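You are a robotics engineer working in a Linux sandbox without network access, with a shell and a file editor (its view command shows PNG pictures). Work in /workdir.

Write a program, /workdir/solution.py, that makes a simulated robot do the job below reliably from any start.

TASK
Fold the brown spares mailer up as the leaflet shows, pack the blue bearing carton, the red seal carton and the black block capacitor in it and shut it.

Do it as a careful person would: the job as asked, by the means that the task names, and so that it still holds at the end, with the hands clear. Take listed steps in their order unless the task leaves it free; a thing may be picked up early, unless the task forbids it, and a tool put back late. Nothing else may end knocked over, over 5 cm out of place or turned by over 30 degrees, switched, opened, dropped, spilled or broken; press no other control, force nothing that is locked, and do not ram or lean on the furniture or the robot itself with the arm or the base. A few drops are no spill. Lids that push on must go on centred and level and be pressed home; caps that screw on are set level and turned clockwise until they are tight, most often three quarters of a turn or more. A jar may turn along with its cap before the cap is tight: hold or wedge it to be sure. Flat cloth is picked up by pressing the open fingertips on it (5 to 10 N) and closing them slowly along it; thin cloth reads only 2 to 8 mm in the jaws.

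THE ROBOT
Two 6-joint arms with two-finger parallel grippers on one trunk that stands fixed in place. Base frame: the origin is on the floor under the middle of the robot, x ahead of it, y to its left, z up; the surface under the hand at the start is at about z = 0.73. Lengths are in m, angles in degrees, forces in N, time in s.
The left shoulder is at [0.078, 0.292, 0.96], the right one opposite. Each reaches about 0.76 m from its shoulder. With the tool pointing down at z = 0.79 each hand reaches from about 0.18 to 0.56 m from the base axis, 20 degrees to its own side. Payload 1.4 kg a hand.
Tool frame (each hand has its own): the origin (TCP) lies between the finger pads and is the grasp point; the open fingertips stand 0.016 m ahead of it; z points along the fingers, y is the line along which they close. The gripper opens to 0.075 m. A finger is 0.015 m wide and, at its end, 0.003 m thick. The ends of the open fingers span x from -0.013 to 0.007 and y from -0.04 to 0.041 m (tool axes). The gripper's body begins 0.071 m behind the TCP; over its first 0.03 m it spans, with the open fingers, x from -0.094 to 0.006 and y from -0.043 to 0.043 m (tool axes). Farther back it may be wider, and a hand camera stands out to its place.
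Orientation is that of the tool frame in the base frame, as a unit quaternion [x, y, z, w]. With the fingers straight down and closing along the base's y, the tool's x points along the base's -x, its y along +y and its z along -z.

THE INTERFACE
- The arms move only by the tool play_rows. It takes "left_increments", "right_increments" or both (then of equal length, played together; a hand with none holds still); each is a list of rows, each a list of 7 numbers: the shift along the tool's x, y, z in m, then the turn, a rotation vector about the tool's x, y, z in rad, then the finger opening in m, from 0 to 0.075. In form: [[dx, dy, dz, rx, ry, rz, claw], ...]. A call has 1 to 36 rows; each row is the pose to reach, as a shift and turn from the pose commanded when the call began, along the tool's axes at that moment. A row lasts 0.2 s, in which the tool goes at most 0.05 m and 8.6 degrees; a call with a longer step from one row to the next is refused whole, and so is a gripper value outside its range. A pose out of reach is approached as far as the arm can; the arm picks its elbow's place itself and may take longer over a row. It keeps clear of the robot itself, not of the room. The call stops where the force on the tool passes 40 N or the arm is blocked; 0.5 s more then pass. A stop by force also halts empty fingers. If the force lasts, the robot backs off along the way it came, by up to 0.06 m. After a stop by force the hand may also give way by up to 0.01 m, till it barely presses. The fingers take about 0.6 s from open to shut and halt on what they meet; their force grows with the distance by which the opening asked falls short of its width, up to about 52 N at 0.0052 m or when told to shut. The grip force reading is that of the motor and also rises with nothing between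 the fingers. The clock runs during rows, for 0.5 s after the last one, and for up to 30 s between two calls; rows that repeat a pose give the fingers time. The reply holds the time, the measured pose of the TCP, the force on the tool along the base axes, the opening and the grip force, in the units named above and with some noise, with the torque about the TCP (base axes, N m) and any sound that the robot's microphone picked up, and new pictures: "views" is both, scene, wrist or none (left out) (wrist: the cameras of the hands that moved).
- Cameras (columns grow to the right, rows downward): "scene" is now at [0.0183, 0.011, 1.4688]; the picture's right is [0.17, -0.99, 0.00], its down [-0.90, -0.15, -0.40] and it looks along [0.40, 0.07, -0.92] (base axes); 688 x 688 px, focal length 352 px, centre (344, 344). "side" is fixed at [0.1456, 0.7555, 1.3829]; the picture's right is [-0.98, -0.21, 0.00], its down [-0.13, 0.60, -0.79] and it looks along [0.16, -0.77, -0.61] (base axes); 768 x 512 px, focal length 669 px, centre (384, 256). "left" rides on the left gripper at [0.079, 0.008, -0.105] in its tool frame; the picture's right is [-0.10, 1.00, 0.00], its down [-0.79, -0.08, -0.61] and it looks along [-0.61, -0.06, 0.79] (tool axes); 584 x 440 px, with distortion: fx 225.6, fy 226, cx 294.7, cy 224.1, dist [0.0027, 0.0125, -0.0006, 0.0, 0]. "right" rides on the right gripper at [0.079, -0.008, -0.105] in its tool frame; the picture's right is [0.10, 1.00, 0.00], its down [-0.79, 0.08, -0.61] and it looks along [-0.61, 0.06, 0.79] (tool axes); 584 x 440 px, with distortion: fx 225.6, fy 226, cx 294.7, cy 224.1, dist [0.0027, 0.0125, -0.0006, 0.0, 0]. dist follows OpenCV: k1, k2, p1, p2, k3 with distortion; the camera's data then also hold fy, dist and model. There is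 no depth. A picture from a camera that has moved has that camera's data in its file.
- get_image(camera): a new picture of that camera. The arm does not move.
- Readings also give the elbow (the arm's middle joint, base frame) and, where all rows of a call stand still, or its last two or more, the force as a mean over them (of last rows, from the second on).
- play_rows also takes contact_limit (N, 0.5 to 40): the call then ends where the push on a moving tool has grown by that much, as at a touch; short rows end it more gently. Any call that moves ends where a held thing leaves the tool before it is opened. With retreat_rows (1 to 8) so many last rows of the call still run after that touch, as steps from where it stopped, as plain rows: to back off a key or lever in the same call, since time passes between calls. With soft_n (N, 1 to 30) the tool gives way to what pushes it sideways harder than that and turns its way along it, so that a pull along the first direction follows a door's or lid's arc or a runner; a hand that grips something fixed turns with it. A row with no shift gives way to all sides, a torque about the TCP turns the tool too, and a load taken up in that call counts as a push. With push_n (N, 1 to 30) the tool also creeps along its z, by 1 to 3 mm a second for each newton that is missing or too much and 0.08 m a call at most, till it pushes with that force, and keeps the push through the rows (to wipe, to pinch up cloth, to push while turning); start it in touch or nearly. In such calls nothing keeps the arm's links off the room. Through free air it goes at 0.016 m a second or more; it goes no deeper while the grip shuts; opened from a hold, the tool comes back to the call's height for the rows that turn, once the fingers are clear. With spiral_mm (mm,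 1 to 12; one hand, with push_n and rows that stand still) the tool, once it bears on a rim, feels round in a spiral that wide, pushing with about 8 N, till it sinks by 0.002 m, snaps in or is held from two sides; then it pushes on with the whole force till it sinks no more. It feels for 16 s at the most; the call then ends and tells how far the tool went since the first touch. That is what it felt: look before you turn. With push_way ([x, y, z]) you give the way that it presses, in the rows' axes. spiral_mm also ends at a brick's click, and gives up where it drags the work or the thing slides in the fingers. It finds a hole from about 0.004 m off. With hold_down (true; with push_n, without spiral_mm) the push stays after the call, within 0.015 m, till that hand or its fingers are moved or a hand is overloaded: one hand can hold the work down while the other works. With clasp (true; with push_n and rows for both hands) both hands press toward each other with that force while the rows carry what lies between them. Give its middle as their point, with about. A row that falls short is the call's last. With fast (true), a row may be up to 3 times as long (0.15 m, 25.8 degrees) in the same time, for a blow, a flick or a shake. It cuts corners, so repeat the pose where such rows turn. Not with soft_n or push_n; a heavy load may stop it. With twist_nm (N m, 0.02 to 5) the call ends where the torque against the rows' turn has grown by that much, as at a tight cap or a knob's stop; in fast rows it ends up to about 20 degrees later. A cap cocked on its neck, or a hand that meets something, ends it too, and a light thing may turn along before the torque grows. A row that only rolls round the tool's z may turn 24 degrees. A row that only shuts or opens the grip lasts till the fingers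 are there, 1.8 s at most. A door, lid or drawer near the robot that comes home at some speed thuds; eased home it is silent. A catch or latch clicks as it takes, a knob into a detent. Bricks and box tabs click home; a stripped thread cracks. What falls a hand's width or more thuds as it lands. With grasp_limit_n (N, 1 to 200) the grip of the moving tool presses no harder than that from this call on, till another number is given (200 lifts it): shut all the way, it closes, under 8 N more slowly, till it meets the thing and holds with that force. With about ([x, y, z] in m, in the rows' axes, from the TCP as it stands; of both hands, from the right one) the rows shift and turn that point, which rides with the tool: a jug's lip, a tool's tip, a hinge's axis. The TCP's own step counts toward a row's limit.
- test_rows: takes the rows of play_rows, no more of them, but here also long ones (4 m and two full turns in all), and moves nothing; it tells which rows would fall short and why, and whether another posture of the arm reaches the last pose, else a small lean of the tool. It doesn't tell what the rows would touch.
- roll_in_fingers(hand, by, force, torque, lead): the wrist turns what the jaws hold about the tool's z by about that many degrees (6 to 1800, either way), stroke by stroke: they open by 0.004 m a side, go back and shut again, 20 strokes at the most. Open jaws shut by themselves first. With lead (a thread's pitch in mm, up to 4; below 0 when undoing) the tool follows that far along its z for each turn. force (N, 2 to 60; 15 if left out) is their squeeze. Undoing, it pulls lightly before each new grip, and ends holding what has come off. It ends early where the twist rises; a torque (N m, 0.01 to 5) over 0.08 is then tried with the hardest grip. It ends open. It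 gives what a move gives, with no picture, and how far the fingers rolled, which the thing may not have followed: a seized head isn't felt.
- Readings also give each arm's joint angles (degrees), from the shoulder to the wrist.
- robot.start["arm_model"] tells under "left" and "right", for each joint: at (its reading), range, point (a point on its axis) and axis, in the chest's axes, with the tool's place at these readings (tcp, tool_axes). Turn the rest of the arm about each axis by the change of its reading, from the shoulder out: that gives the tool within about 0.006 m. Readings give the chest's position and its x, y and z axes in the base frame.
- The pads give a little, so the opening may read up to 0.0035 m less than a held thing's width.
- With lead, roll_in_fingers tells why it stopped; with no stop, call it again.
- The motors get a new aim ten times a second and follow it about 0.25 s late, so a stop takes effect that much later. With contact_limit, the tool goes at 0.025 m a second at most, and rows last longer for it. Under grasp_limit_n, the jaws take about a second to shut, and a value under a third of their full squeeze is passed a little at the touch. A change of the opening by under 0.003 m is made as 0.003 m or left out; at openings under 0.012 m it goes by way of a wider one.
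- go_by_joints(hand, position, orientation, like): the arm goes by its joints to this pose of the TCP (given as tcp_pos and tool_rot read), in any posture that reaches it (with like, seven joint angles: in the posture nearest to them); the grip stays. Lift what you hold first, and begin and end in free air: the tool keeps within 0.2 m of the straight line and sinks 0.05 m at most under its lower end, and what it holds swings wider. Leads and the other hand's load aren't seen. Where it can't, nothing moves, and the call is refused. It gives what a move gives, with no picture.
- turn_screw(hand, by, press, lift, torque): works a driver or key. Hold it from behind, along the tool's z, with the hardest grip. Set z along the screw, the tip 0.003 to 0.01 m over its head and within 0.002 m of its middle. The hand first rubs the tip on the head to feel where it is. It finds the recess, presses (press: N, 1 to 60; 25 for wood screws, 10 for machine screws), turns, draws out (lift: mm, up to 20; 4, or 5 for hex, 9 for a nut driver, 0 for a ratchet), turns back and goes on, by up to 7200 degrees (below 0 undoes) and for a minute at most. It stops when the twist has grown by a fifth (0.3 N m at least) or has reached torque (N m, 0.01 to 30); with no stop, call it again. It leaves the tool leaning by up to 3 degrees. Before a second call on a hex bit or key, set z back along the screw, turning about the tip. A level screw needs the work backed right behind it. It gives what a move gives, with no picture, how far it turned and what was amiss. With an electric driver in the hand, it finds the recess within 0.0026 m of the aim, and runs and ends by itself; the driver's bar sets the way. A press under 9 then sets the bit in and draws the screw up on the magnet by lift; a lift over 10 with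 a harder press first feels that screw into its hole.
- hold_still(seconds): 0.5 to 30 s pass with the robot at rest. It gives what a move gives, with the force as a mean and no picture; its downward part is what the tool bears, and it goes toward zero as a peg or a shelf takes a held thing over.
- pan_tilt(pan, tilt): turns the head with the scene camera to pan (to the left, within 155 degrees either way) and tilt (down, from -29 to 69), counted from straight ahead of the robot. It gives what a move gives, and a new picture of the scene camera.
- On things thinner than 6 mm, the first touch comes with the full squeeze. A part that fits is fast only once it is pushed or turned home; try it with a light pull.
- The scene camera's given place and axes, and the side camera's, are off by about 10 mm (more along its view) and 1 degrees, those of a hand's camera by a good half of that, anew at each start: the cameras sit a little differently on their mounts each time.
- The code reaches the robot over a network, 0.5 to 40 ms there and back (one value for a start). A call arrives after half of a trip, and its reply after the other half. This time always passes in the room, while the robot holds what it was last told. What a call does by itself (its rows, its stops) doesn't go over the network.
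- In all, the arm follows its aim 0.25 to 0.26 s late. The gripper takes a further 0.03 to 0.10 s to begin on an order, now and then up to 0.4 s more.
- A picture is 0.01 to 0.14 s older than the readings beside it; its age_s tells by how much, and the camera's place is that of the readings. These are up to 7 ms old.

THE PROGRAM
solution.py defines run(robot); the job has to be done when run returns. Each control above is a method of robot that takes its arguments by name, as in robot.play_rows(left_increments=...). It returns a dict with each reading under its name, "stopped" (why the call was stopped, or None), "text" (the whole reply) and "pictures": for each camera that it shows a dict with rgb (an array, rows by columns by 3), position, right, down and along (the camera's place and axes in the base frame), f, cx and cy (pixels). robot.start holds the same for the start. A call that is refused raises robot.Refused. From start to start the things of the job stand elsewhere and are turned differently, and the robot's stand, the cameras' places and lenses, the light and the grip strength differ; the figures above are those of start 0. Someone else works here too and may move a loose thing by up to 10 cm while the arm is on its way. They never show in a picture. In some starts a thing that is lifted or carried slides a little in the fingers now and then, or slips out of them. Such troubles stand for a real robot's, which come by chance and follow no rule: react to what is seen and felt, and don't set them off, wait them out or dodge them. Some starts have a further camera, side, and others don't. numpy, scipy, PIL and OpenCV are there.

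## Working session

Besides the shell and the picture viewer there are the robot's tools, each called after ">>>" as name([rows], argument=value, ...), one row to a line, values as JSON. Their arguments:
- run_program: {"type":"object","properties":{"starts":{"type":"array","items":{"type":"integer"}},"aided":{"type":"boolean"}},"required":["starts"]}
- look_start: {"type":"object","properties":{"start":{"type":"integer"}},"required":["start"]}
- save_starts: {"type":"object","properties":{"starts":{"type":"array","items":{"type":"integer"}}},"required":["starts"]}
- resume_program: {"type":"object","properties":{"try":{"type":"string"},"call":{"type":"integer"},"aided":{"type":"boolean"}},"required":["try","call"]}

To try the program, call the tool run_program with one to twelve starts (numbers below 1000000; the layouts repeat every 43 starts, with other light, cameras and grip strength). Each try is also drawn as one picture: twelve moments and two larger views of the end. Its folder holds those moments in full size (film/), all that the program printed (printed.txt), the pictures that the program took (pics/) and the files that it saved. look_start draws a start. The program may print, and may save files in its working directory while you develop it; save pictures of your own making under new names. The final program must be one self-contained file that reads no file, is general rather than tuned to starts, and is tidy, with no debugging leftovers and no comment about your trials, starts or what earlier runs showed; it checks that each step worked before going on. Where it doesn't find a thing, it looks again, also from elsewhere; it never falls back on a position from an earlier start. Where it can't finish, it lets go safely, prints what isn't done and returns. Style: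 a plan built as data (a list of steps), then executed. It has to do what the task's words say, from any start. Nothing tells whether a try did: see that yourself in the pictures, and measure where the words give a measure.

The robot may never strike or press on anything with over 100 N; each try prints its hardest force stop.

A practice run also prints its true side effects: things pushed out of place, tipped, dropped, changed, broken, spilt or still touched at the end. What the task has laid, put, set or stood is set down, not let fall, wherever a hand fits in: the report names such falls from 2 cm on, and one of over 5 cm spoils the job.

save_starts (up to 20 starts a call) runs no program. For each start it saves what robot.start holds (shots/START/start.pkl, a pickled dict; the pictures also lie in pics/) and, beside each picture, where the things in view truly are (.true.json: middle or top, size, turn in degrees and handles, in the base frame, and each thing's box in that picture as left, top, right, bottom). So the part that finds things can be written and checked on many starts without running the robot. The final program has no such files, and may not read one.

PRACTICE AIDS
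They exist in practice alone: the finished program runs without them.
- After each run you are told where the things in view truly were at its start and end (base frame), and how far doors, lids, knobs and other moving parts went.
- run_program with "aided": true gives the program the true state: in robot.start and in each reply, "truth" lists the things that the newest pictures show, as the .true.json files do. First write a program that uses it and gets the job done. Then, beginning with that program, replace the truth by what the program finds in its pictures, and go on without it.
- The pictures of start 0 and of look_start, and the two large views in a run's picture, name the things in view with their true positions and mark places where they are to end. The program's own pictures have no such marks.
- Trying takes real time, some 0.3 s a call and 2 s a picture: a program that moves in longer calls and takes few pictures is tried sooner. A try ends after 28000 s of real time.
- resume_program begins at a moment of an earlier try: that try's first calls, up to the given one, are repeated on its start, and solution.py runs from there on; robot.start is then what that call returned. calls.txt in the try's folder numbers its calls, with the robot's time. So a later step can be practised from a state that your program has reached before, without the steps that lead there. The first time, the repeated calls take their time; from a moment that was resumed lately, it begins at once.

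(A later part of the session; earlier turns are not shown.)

```bash
cd /workdir && head -c 22000 dev/st.py
```

```text
HINGES={'f':('front wall',None,(0,-51.6),(-1,0),180),'b':('back wall',None,(0,51.6),(1,0),180),'lid':('lid','b',(0,114.5),(1,0),164),'tuck':('tuck flap','lid',(0,214),(1,0),155)}
for k,sx,n in(('l',-1,'left'),('r',1,'right')):
    for key,nm,par,x,w in(('ef','front ear','f',90,57),('eb','back ear','b',90,57),('w','lid wing','lid',82.2,91),('o','outer wall',None,93.3,103),('t','wall top','o'+k,156.3,98),('i','inner wall','t'+k,163.1,96)):
        HINGES[key+k]=(n+' '+nm,par,(sx*x,0),(0,-sx),w)
def panel(k,A):
    if k is None: return pose(p=(0,0,1.5))
    _,par,p,ax,_=HINGES[k]; R=Rot.from_rotvec(np.radians(A.get(k,0))*np.array([*ax,0.])).as_matrix(); p=np.array([*p,0.])
    return panel(par,A)@pose(R,p-R@p)
def spot(k,A,p): return (panel(k,A)@[*p,1])[:3]
def setof(q): return max(0,.56*(q-14.5))
def effort(k,A,p,rest=0):
    "force at p on panel k that holds it at A[k]"
    T=panel(k,A); _,_,h,ax,w=HINGES[k]; r=abs(np.cross([*ax,0],np.array([p[0]-h[0],p[1]-h[1],0]))[2])
    return T[:3,2]*1.43*w*np.radians(max(0,A[k]-max(rest,setof(A[k]))))/r
HAND_OF={1:'right',-1:'left'}; K={1:'r',-1:'l'}; TIPM=(0,0,16)
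class Job:
    def __init__(s,b): s.b=b; s.A={}; s.look()
    def look(s,tag=None,views='scene'):
        b=s.b
        if views: b.call('get_image',camera=views)
        s.B=b.box(); s.A.update({k:b.truth['m '+v[0]]['now'] for k,v in HINGES.items() if 'm '+v[0] in b.truth})
        if tag: s.say(tag)
    def say(s,tag):
        b=s.b; m=b.truth['m']; print(b.n,tag,' '.join(f'{k}={a:.0f}' for k,a in s.A.items() if abs(a)>2.5 and (k in getattr(s,'only',s.A))),'|',*np.round(m['centre'],3),m['yaw'],m['tilt'],'|',*[f'{h[0]}{s.tip(h).round(0).astype(int)}{np.round(s.B[:3,:3].T@b.r[h+"_force"]).astype(int)}' for h in SIGN],b.robot.hits() if 'Sim' in globals() else '')
        if 'Sim' in globals(): b.robot.snap()
    def tip(s,h,off=TIPM): return (inv(s.B)@s.b.meas(h)@[*np.array(off)/1e3,1])[:3]*1e3
    def T(s,h,p,R,F=None,off=TIPM):
        T=at(s.B,p,R,off); return T if F is None else load(h,T,s.B[:3,:3]@F,off)
    def go(s,h,path,**kw): return s.b.move(**{h:path},**kw)
    def park(s,h): return tip_pose(DOWN,[.27,.27*SIGN[h],.93])
    def hold_pose(s,g,a=89,F=0,up=0,r=32,tilt=0):
        X,L={1:(57,27),-1:(49,36)}[g]; p=np.array((g*(X+(r-32)*.5),-51.6-r*cosd(a),1.5+r*sind(a))); c=np.array((g*93,0,0)); Q=ry(g*tilt)
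        return s.T(HAND_OF[g],c+Q@(p-c)+[0,0,up],Q@rx(90-a)@Rh(g,L,0,90),(0,0,-F))
    def hold(s,g,F=14):
        h=HAND_OF[g]; a=max(s.A['f'],75)
        s.go(h,[(s.hold_pose(g,a,r=110),.04),s.hold_pose(g,a)]); s.go(h,(None,0.),grasp_limit_n=200)
        s.go(h,s.hold_pose(g,89,F))
    def unhold(s,g):
        h=HAND_OF[g]; s.go(h,s.hold_pose(g)); s.go(h,(None,.04)); s.go(h,[s.hold_pose(g,r=130),s.park(h)])
    def swap(s,g):
        s.hold(g,0); s.look('both'); s.unhold(-g); s.go(HAND_OF[g],s.hold_pose(g,F=14)); s.look('swapped')
    def stroke(s,h,k,p,R,angles,A=None,d=6,gain=1,**kw):
        path=[]
        for q in angles:
            Q={**s.A,**(A or {}),k:q}; path.append(s.T(h,spot(k,Q,(*p,-d)),R,gain*effort(k,Q,p,s.A[k])))
        s.go(h,path,**kw)
    def front_ear(s,g,top=150):
        h=HAND_OF[g]; k='ef'+K[g]; R=Rh(g,32,0,60); p=(g*124,-92); A=s.A
        s.go(h,[(s.T(h,spot(k,A,(*p,-30))+[0,0,70],R),0),s.T(h,spot(k,A,(*p,-22)),R)])
        s.stroke(h,k,p,R,np.linspace(10,top,9),v=.08); s.look('ear')
        s.stroke(h,k,p,R,(top-40,top-70),d=18,gain=0); s.go(h,pose(p=(0,0,.08))@s.b.cmd[h]); s.look('ear rest')
    def outer(s,g):
        h=HAND_OF[g]; o=HAND_OF[-g]; R=Rh(g,40,0,0); k=K[g]
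        s.b.move(**{o:s.hold_pose(-g,s.rest_f+8,0,60),h:[(s.T(h,(g*270,0,120),R),0),s.T(h,(g*260,0,14),R)]}); s.look('lifted')
        s.go(h,s.T(h,(g*185,0,14),R)); s.look('under')
        s.b.move(**{o:s.hold_pose(-g,88,14),h:s.T(h,(g*160,0,22),R)},v=.06); s.look('down')
        s.stroke(h,'o'+k,(g*145,0),R,(35,50),v=.08); s.look('50')
        s.stroke(h,'o'+k,(g*145,0),Rh(g,25),(70,92),v=.08); s.look('90')
    def roll(s,g,beta=25,y=-8):
        h=HAND_OF[g]; o=HAND_OF[-g]; k=K[g]; P=lambda x,z,l,w=0,b=0:s.T(h,(g*x,y,z),rx(b)@Rh(g,l),None,(0,w*g,16))
        B=s.B; s.b.move(**{o:s.hold_pose(-g,85,0,10,tilt=12),h:[(P(280,120,52),0),P(260,14,52)]}); s.look('lifted'); s.B=B
        s.go(h,P(197,14,52)); s.look('under'); s.B=B
        s.b.move(**{o:s.hold_pose(-g,89,14),h:P(192,24,52)},v=.06); s.look('down')
        for x,z,l,op,b in((178,55,52,0,0),(155,82,48,.02,.3),(122,97,35,.05,.7),(88,94,22,.075,1),(68,74,10,.075,1),(58,50,0,.075,1),(54,28,0,.075,1),(52,14,0,.075,1)):
            s.go(h,(P(x,z,l,op*500+1.5,b*beta),op),v=.08); s.look(str((x,z)))
        s.go(h,(None,0.),grasp_limit_n=200); print(s.b.r[h+'_opening']); s.look('pinched')
        s.go(h,(None,.04)); s.go(h,[P(90,90,0,0,beta),s.park(h)]); s.look('away')
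    def swing_pose(s,g,th,psi,F=(0,0,0),B=None,r=32,x=49,lean=36):
        p=np.array((g*x,51.6-103.2*cosd(th)+r*cosd(psi),1.5+103.2*sind(th)+r*sind(psi))); B=s.B if B is None else B
        return load(HAND_OF[g],at(B,p,rx(psi-90)@Rh(g,lean,0,90),TIPM),B[:3,:3]@F,TIPM)
    def back(s,g,top=140,psi=70):
        h=HAND_OF[g]; o=HAND_OF[-g]; R=rx(-10)@Rh(-g,25,0,90); B=s.B; pin=lambda z,F=None:s.T(o,(-g*55,103,z),R,F,(0,-39*g*-1,16))
        R=Rh(-g,25,0,90); pin=lambda z,F=None:s.T(o,(-g*55,143,z),R,F)
        s.go(o,[(pin(100),.075),pin(10)]); s.go(o,pin(1,(0,0,-22)),v=.02); s.look('pin')
        def Q(th,k=1,c=None):
            M=.0045*(.38*th+9) if th>15 else .0045*th; t=(M+.1)/.103; c=c or np.interp(th,(0,50,95,100,150),(0,3,3,14,10))
            return s.swing_pose(g,th,90+(psi-90)*max(0,th-90)/(top-90),k*np.array([0,t*sind(th)+c*cosd(th),t*cosd(th)-c*sind(th)]),B)
        s.go(h,[Q(q,c=2) for q in range(10,101,10)],v=.08); s.look('swing 100'); s.go(h,Q(100)); s.look('press')
        s.go(o,[at(B,(-g*75,165,40),R,TIPM),at(B,(-g*190,170,120),R,TIPM),s.park(o)]); s.look('unpinned')
        for e in (115,135,top): s.go(h,[Q(e-10),Q(e)],v=.06); s.look(f'swing {e}')
        s.go(h,[Q(q,0) for q in range(top-20,19,-20)]+[s.swing_pose(g,0,92,(0,0,0),B)],v=.1); s.look('back down'); s.Bs=B
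    def carry(s,g,x,y=0,yaw=-90,F=0):
        h=HAND_OF[g]; B=pose(rz(yaw),(x,y,.73)); s.B=s.__dict__.pop('Bs',s.B); T=inv(s.B)@s.hold_pose(g,88,0)
        s.go(h,[s.B@T,B@T]); s.B=B; s.go(h,s.hold_pose(g,88,F)); s.look('carried')
    def back_ear(s,g,top=150,ori=(52,25,0),ori2=(45,45,0)):
        h=HAND_OF[g]; k='eb'+K[g]; p=(g*124,88); A=dict(s.A); R=Rh(g,*ori)
        s.go(h,[(s.T(h,spot(k,A,(*p,-25))+[g*70,0,50],R),0),s.T(h,spot(k,A,(*p,-22)),R)]); s.look('behind')
        def Q(q,d=6,gain=1):
            W={**A,k:q,'b':A['b']+gain*np.interp(q,(0,20,60,90,150),(0,4,6,2,-6))}; u=np.clip((q-30)/90,0,1)
            return s.T(h,spot(k,W,(*p,-d)),Rh(g,*(np.array(ori)*(1-u)+u*np.array(ori2))),gain*effort(k,W,p))
        for a,e in((10,70),(90,top)): s.go(h,[Q(q) for q in range(a,e+1,20)],v=.08); s.look('ear')
        s.go(h,[Q(top-35,14,0),Q(top-70,18,0),s.T(h,(g*190,-20,90),Rh(g,*ori2))]); s.look('ear rest')
    def ear_grip(s,g,b,e,phi=38,d=0,F=0,t=28,r=30):
        k='eb'+K[g]; P=panel(k,{'b':b,k:e}); z=P[:3,:3]@[-g*sind(phi),-cosd(phi),0]; x=P[:3,:3]@[g*cosd(phi),-sind(phi),0]
        return s.T(HAND_OF[g],(P@[g*(90+t),51.6+r,0,1])[:3]-d*z,frame(z,x),(0,0,-F))
    def erect(s,g,top=94):
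        h=HAND_OF[g]; b,e=s.A['b'],84
        s.go(h,[(s.ear_grip(g,b,e,d=70),.05),s.ear_grip(g,b,e)]); s.look('at ear'); s.go(h,(None,0.),grasp_limit_n=200); s.look('ear held')
        s.go(h,[s.ear_grip(g,b+(top-b)*u,94,F=6*u) for u in (0,.33,.66,1)],v=.05,hold=1); s.look('erect')
    def unerect(s,g):
        h=HAND_OF[g]; s.go(h,(None,.03)); s.go(h,[s.ear_grip(g,88,80,d=70),s.park(h)]); s.look('ear off')
    def ears_pose(s,g,y,z,x=90,beta=38,F=0,tilt=0,up=0):
        c=np.array((g*93,0,0)); Q=ry(g*tilt)
        return s.T(HAND_OF[g],c+Q@(np.array((g*x,y,z))-c)+[0,0,up],Q@rx(beta)@Rh(g,0),(0,0,-F))
    def roll2(s,g,beta=25,y=-4):
        h=HAND_OF[g]; o=HAND_OF[-g]; P=lambda x,z,l,w=0,b=0:s.T(h,(g*x,y,z),rx(b)@Rh(g,l),None,(0,w*g,16))
        B=s.B; G=s.b.meas(o); c=(B@[-g*.093,0,0,1])[:3]; Q=B[:3,:3]@ry(-g*12)@B[:3,:3].T
        s.b.move(**{o:pose(Q,c-Q@c+[0,0,.012])@G,h:[(P(280,120,52),0),P(260,14,52)]}); s.look('lifted'); s.B=B
        s.go(h,P(197,14,52)); s.look('under'); s.B=B
        s.b.move(**{o:load(o,G,(0,0,-10),TIPM),h:P(192,24,52)},v=.06); s.look('down')
        for x,z,l,op,b in((178,55,52,0,0),(155,82,48,.02,.3),(122,97,35,.05,.7),(88,94,22,.075,1),(68,74,10,.075,1),(58,50,0,.075,1),(54,28,0,.075,1),(52,14,0,.075,1)):
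            s.go(h,(P(x,z,l,op*500+1.5,b*beta),op),v=.08); s.look(str((x,z)) if z<80 and x<100 else None)
        s.go(h,(None,0.),grasp_limit_n=200); print(s.b.r[h+'_opening']); s.look('pinched')
    def outer2(s,g,y=-4,a=82):
        h=HAND_OF[g]; o=HAND_OF[-g]; P=lambda x,z,l:s.T(h,(g*x,y,z),Rh(g,l))
        B=s.B; s.b.move(**{o:s.hold_pose(-g,a,0,10,tilt=12),h:[(P(280,120,52),0),P(260,14,52)]}); s.look('lifted'); s.B=B
        s.go(h,P(197,14,52)); s.b.move(**{o:s.hold_pose(-g,a,14),h:P(192,24,52)},v=.06); s.look('down')
        for p in((178,55,52),(155,82,48),(125,100,45),(92,105,45),(68,102,45)): s.go(h,P(*p),v=.08); s.look(str(p) if p[0]<80 else None)
        s.b.move(**{o:s.hold_pose(-g,89,14),h:[P(150,100,45),P(230,110,45)]}); s.look('outer rest')
    def flap(s,g,x,z,l,w=0,b=0,y=-4): return s.T(HAND_OF[g],(g*x,y,z),rx(b)@Rh(g,l),None,(0,w*g,16))
    def sweep(s,g,pts,beta=25,tag=None): s.go(HAND_OF[g],[(s.flap(g,x,z,l,op*500+1.5,b*beta),op) for x,z,l,op,b in pts],v=.08); s.look(tag)
    def under(s,g):
        h=HAND_OF[g]; o=HAND_OF[-g]; P=lambda x,z,l:s.flap(g,x,z,l)
        B=s.B; G=s.b.meas(o); c=(B@[-g*.093,0,0,1])[:3]; Q=B[:3,:3]@ry(-g*12)@B[:3,:3].T
        s.b.move(**{o:pose(Q,c-Q@c+[0,0,.012])@G,h:[(P(280,120,52),0),P(260,14,52)]}); s.look('lifted'); s.B=B
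        s.go(h,P(197,14,52)); s.b.move(**{o:load(o,G,(0,0,-8),TIPM),h:P(192,24,52)},v=.06); s.look('down')
    def raise_(s,g): s.sweep(g,((178,55,52,0,0),(155,82,48,.02,.3),(122,97,35,.05,.7),(92,95,22,.075,1)),tag='raised')
    def over(s,g):
        h=HAND_OF[g]; s.sweep(g,((68,74,10,.075,1),(58,50,0,.075,1),(54,28,0,.075,1),(52,14,0,.075,1)),tag='over')
        s.go(h,(None,0.),grasp_limit_n=200); print(s.b.r[h+'_opening']); s.look('pinched')
    def both_ears(s,g):
        h=HAND_OF[g]
        s.go(h,[(s.ears_pose(g,-5,65,94),.032),s.ears_pose(g,14,26,94)]); s.look('at')
        s.go(h,(s.ears_pose(g,14,26,92),.014)); s.go(h,(s.ears_pose(g,14,26,90),0),grasp_limit_n=200); s.look('both ears')
    def drag(s,g):
        h=HAND_OF[g]; s.go(h,s.ears_pose(g,14,26,F=10)); s.go(h,(None,0),grasp_limit_n=7); s.look('light')
        for y,z,F in((12,18,5),(9,10,6)): s.go(h,s.ears_pose(g,y,z,F=F),v=.03,hold=1); s.look('drag')
        s.go(h,(None,0.),grasp_limit_n=200); s.go(h,s.ears_pose(g,7,8,F=10)); s.look('hard')
    def back_ear(s,g,ori=(52,25,0),ori2=(45,45,0),low=33):
        h=HAND_OF[g]; k='eb'+K[g]; p=(g*124,90); A=dict(s.A); R=Rh(g,*ori); A[k]=0
        e=spot(k,A,(g*124,95,-18)); e[2]=max(e[2],12)
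        s.go(h,[(s.T(h,e+[g*70,0,50],R),0),s.T(h,e,R)]); s.look('behind')
        def Q(q,d=6,gain=1):
            W={**A,k:q,'b':np.interp(q,(0,20,60,90,140,175),(A['b'],A['b']+4,A['b']+8,A['b']+4,46,low))}; u=np.clip((q-30)/90,0,1)
            return s.T(h,spot(k,W,(*p,-d)),Rh(g,*(np.array(ori)*(1-u)+u*np.array(ori2))),gain*effort(k,W,p))
        for a,e in((10,70),(95,175)): s.go(h,[Q(q) for q in range(a,e+1,20)],v=.08); s.look('ear')
        s.go(h,[Q(140,14,0),Q(100,18,0),Q(75,18,0),s.T(h,(g*190,-20,90),Rh(g,*ori2))]); s.look('ear rest')
    def drag(s,g):
        h=HAND_OF[g]
        s.go(h,[(s.ears_pose(g,-5,65,92),.032),s.ears_pose(g,14,26,92)]); s.look('at')
        s.go(h,(s.ears_pose(g,14,26,91),.014)); s.go(h,(s.ears_pose(g,14,26,90),0),grasp_limit_n=6); s.look('light')
        for y,z,F in((12,18,3),(9,10,6)): s.go(h,s.ears_pose(g,y,z,F=F),v=.03,hold=1); s.look('drag')
        s.go(h,(None,0.),grasp_limit_n=200); s.go(h,s.ears_pose(g,7,8,F=3)); s.look('hard')
    def grip_for(s,h,c,yaw,square):
        best=None
        for t in (0,10,20,30,38,45):
            for k in range(0,360,90 if square else 180):
                for dy in ((0,) if t<20 else (0,-15,15,-30,30,-45,45)):
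                    R=rz(yaw+k+dy)@ry(-t)@DOWN; T=tip_pose(R,[c[0],c[1],.7335+.007*sind(t)+0]); ok=1e9
                    for up in (0,.05):
                        q,L=ik(h,pose(p=(0,0,up))@T); m=np.minimum(q-LO,HI-q); m[2]=99; ok=min(ok,m.min(),(.514-L)*1e3)
                    cost=t+abs(dy)+abs(q[5])*.05
                    if ok>5 and (best is None or cost<best[0]): best=(cost,T,t,dy)
        return best
    def pick(s,h,name):
        it=s.b.truth[name]; _,T,t,dy=s.grip_for(h,it['centre'],it['yaw'],'carton' in name); print('pick',name,t,dy,ik(h,T)[0].round())
        s.go(h,[(pose(p=(0,0,.05))@T,.075)]); s.go(h,T,v=.08); s.go(h,(None,0.),grasp_limit_n=9); print(s.b.r[h+'_opening'],s.b.r[h+'_finger_force']); return T,t
    def pack(s,g,name,x):
        h=HAND_OF[g]; T,t=s.pick(h,name)
        if t:
            c=(T@[*TIP,1])[:3]; o=np.array([.06,-.3*g,c[2]]); D=pose(p=unit(c-o)*(.42-np.linalg.norm(c-o)))@T
            s.go(h,[pose(p=(0,0,.012))@T,pose(p=(0,0,.012))@D,D]); s.go(h,(None,.075)); s.go(h,[pose(p=(0,0,.06))@D,s.park(h)]); s.look(); T,t=s.pick(h,name)
        R=Rh(g,0,0,90); w=s.b.r[h+'_opening']
        s.go(h,[pose(p=(0,0,.1))@T,s.T(h,(g*190,-10,100),R),s.T(h,(x,-10,100),R),s.T(h,(x,0,70),R)]); s.go(h,s.T(h,(x,0,6),R),v=.06); s.look('in')
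        s.go(h,(None,w+.008)); s.go(h,[s.T(h,(x,0,70),R),s.T(h,(x,-15,100),R),s.T(h,(g*190,-20,110),R),s.park(h)]); s.look('out')
        it=s.b.truth.get(name); print(it and ((inv(s.B)@[*it['centre'],1])[:3]*1e3).round(), it and (it['yaw'],it['tilt']))
    def wing_grip(s,g,a,lid=0,d=30,u=62,phi=50,back=0,F=0):
        P=panel('w'+K[g],{'b':90,'lid':lid,'w'+K[g]:a}); z=P[:3,:3]@[-g*sind(phi),-cosd(phi),0]; x=P[:3,:3]@[g*cosd(phi),-sind(phi),0]
        return s.T(HAND_OF[g],(P@[g*(82.2+d),114.5+u,0,1])[:3]-back*z,frame(z,x),(0,0,-F))
    def both(s,f,**kw): return s.b.move(left=f(-1),right=f(1),**kw)
    def twist(s,top=80):
        s.both(lambda g:[(s.wing_grip(g,0,back=90),.04),s.wing_grip(g,0)]); s.look('at wings'); s.both(lambda g:(None,0.),grasp_limit_n=200); s.look('wings held')
        s.both(lambda g:[s.wing_grip(g,a) for a in np.linspace(0,top,5)[1:]],hold=1); s.look('twisted')
        s.both(lambda g:[s.wing_grip(g,top*.58)]); s.both(lambda g:(None,.025)); s.both(lambda g:s.wing_grip(g,top*.58,back=60)); s.look('wings rest')
    def vee(s,g,d,f,op,u=58,phi=60):
        "front finger's pad d outward of the wing's hinge and f before the lid"
        return (s.T(HAND_OF[g],(g*(82.2+d),51.6-f,64.5+u),Rh(g,phi,0,90),None,(0,g*op*500,16)),op)
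    def squeeze(s):
        s.both(lambda g:[s.vee(g,70,10,.05),s.vee(g,36,10,.05)]); s.look('behind wings')
        s.both(lambda g:[s.vee(g,d,f,.05) for d,f in((20,26),(0,32),(-18,28),(-30,22))],v=.06); s.look('pushed')
        s.both(lambda g:s.vee(g,-32,5,.004),v=.03); s.both(lambda g:(None,0.)); print(s.b.r['left_opening'],s.b.r['right_opening']); s.look('squeezed')
        s.both(lambda g:s.vee(g,-30,22,.04),v=.05); s.both(lambda g:[s.vee(g,0,30,.05),s.vee(g,70,30,.05)],v=.1); s.look('wings free')
    def squeeze(s):
        s.both(lambda g:[s.vee(g,70,10,.04),s.vee(g,36,10,.04)]); s.look('behind wings')
        s.both(lambda g:[s.vee(g,d,f,op) for d,f,op in((20,24,.04),(0,26,.03),(-15,20,.024),(-28,13,.017),(-32,8,.012))],v=.05); s.look('pushed')
        s.both(lambda g:(None,0.)); print(s.b.r['left_opening'],s.b.r['right_opening']); s.look('squeezed')
        s.both(lambda g:s.vee(g,-25,20,.035),v=.05); s.both(lambda g:[s.vee(g,0,30,.045),s.vee(g,70,30,.045)],v=.1); s.look('wings free')
    def vee(s,g,d,f,op,lid=0,u=54,phi=72,F=0):
        "front finger's pad d outward of the wing's hinge and f before the lid"
        P=panel('lid',{'b':90,'lid':lid})
        return (s.T(HAND_OF[g],(P@[g*(82.2+d),114.5+u,f,1])[:3],rx(lid)@Rh(g,phi,0,90),(0,0,-F),(0,g*op*500,16)),op)
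    def twist(s,top=80,end=-5):
        L=s.A['lid']+s.A['b']-90
        s.both(lambda g:[(s.wing_grip(g,0,L,back=90),.04),s.wing_grip(g,0,L)]); s.look('at wings'); s.both(lambda g:(None,0.),grasp_limit_n=200); s.look('wings held')
        s.both(lambda g:[s.wing_grip(g,top*u,L+(end-L)*u,F=2) for u in (.25,.5,.75,1)],hold=1); s.look('twisted')
        s.both(lambda g:[s.wing_grip(g,top*.58,end-5)]); s.both(lambda g:(None,.025)); s.both(lambda g:s.wing_grip(g,top*.58,end-5,back=60)); s.look('wings rest')
    def squeeze(s,top=55):
        L=s.A['lid']+s.A['b']-90
        s.both(lambda g:[s.vee(g,70,10,.04,L),s.vee(g,36,10,.04,L)]); s.look('behind wings')
        s.both(lambda g:[s.vee(g,d,f,op,L) for d,f,op in((20,24,.04),(0,26,.03),(-15,20,.024),(-26,13,.017),(-28,8,.012))],v=.05); s.look('pushed')
        s.both(lambda g:(None,0.)); print(s.b.r['left_opening'],s.b.r['right_opening']); s.look('squeezed')
        s.both(lambda g:[s.vee(g,-28,3,0.,a,F=2) for a in np.linspace(L,top,5)[1:]],v=.06); s.look('lid forward')
        s.both(lambda g:[s.vee(g,-22,18,.03,top-12),s.vee(g,0,22,.04,top-15),s.vee(g,70,22,.04,top-15)],v=.06); s.look('wings free')
    def wing_grip(s,g,a,lid=0,d=30,u=62,phi=50,back=0,F=0):
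        P=panel('w'+K[g],{'b':90,'lid':lid,'w'+K[g]:a}); Q=rx(max(0,-3-lid))@P[:3,:3]; z=Q@[-g*sind(phi),-cosd(phi),0]; x=Q@[g*cosd(phi),-sind(phi),0]
        return s.T(HAND_OF[g],(P@[g*(82.2+d),114.5+u,0,1])[:3]-back*z,frame(z,x),(0,0,-F))
    def twist(s,top=80,end=3):
        L=s.A['lid']+s.A['b']-90
        s.both(lambda g:[(s.wing_grip(g,0,L,back=90),.04),s.wing_grip(g,0,L)]); s.look('at wings'); s.both(lambda g:(None,0.),grasp_limit_n=200); s.look('wings held')
        s.both(lambda g:[s.wing_grip(g,top*u,L+(end-L)*u,F=2) for u in (.25,.5,.75,1)],hold=1); s.look('twisted')
        s.both(lambda g:[s.wing_grip(g,top*.58,0)]); s.both(lambda g:(None,.025)); s.both(lambda g:s.wing_grip(g,top*.58,0,back=60)); s.look('wings rest')
    def wing_push(s,g,a,lid,u=66,d=40,off=4,ori=(50,25,30)):
        A={'b':90,'lid':lid,'w'+K[g]:a}; return s.T(HAND_OF[g],spot('w'+K[g],A,(g*(82.2+d),114.5+u,-off)),Rh(g,*ori),effort('w'+K[g],A,(g*(82.2+d),180),43))
    def wings_in(s,a=100,top=50):
        L=s.A['lid']+s.A['b']-90
        s.both(lambda g:[(s.wing_push(g,25,L,u=110,d=80,off=20),0),s.wing_push(g,30,L,off=14)]); s.look('behind')
        s.both(lambda g:[s.wing_push(g,q,L) for q in (55,78,a)],v=.06); s.look('pushed')
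        for q in (15,30,top): s.both(lambda g:[s.wing_push(g,a,q,u=66-q*.08,d=40-q*.1)],v=.05); s.look(f'lid {q}')
        s.both(lambda g:[s.wing_push(g,90,top,off=40),s.park(HAND_OF[g])]); s.look('wings in')
    def tuck_pose(s,g,lid,tuck,op,tilt,r=42,x=10,lean=0,off=1.5,F=None):
        "front fingertip on the tuck's outer face"
        p=spot('tuck',{'b':90,'lid':lid,'tuck':tuck},(g*x,214+r,-off))
        return (s.T(HAND_OF[g],p,rx(tilt)@Rh(g,lean,0,90),F,(0,g*op*500+g*1,16)),op)
    def tuck_in(s,g):
        h=HAND_OF[g]; L=s.A['lid']+s.A['b']-90; t=s.A['tuck']
        s.go(h,[s.tuck_pose(g,L,t,.075,10,off=50),s.tuck_pose(g,L,t,.075,10,off=10)]); s.look('over tuck')
        for q,op,tl,r in((75,.07,5,40),(95,.06,-3,38),(110,.05,-10,36),(122,.042,-15,34)): s.go(h,s.tuck_pose(g,50,q,op,tl,r),v=.05); s.look(f'tuck {q}')
        for L,q,op,tl,r in((58,120,.042,-20,32),(66,116,.044,-20,30)): s.go(h,s.tuck_pose(g,L,q,op,tl,r),v=.05); s.look(f'lid {L}')
        s.go(h,(s.tuck_pose(g,66,100,.06,-15,26,off=4))); s.go(h,pose(p=(0,0,.07))@s.b.cmd[h]); s.look('off')
    def press(s,g,F=12):
        h=HAND_OF[g]; P=lambda L,off=3,F=0:s.T(h,spot('lid',{'b':90,'lid':L},(0,196,-off)),Rh(g,0,0,90),(0,0,-F))
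        s.go(h,[(P(60,30),0),P(66)]); s.go(h,[P(78,F=3),P(90,F=F)],v=.04,hold=2); s.look('pressed'); s.go(h,[P(90,50),s.park(h)]); s.look('shut')
    def vee(s,g,d,f,op,lid=0,u=44,phi=70,F=0):
        "front finger's pad d outward of the wing's hinge and f before the lid"
        P=panel('lid',{'b':90,'lid':lid})
        return (s.T(HAND_OF[g],(P@[g*(82.2+d),114.5+u,f,1])[:3],rx(max(lid,3))@Rh(g,phi,0,90),(0,0,-F),(0,g*op*500,16)),op)
    def squeeze(s,top=45):
        L=s.A['lid']+s.A['b']-90
        s.both(lambda g:[s.vee(g,70,10,.04,L,54),s.vee(g,36,10,.04,L,52)]); s.look('behind wings')
        s.both(lambda g:[s.vee(g,d,f,op,L,u) for d,f,op,u in((20,24,.04,50),(0,26,.03,46),(-13,20,.024,44),(-22,12,.016,44),(-24,7,.011,44))],v=.05); s.look('pushed')
        s.both(lambda g:(None,0.)); print(s.b.r['left_opening'],s.b.r['right_opening']); s.look('squeezed')
        s.both(lambda g:[s.vee(g,-24,3,0.,a,F=3) for a in np.linspace(L,top,5)[1:]],v=.06); s.look('lid forward')
    def let_wing(s,g,L=45):
        s.go(HAND_OF[g],[s.vee(g,-18,16,.026,L),s.vee(g,0,18,.032,L,50),s.vee(g,60,18,.032,L,60)],v=.06); s.go(HAND_OF[g],s.park(HAND_OF[g])); s.look('wing free')
    def tuck_in(s,g,L=45):
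        h=HAND_OF[g]
        s.go(h,[s.tuck_pose(g,L,0,.075,25,off=50),s.tuck_pose(g,L,0,.075,25,off=10)]); s.look('over tuck')
        for q,op,tl,r in((40,.075,18,42),(75,.07,5,40),(95,.06,-3,38),(108,.05,-8,36)): s.go(h,s.tuck_pose(g,L,q,op,tl,r),v=.06); s.look(f'tuck {q}')
        s.let_wing(-g,L)
        for L,q,op,tl,r in((48,124,.04,-15,34),(58,122,.04,-20,32),(66,118,.042,-20,30)): s.go(h,s.tuck_pose(g,L,q,op,tl,r),v=.05); s.look(f'lid {L}')
        P=lambda L,tl,F:(s.T(h,spot('lid',{'b':90,'lid':L},(g*10,176,-2)),rx(tl)@Rh(g,0,0,90),(0,0,-F),(0,-g*38.5,16)),.075)
        s.go(h,[P(67,-12,1),P(78,-5,4),P(88,0,7)],v=.04); s.look('down'); s.go(h,pose(p=(0,0,.05))@s.b.cmd[h]); s.look('off')
    def press(s,g,F=14):
        h=HAND_OF[g]; P=lambda L,off=1.5,F=0:s.T(h,spot('lid',{'b':90,'lid':L},(0,200,-off)),Rh(g,0,0,90),(0,0,-F))
        s.go(h,[(P(75,25),0),P(80)]); s.go(h,P(90,F=F),v=.04,hold=2); s.look('pressed'); s.go(h,[P(90,50),s.park(h)]); s.loo
```

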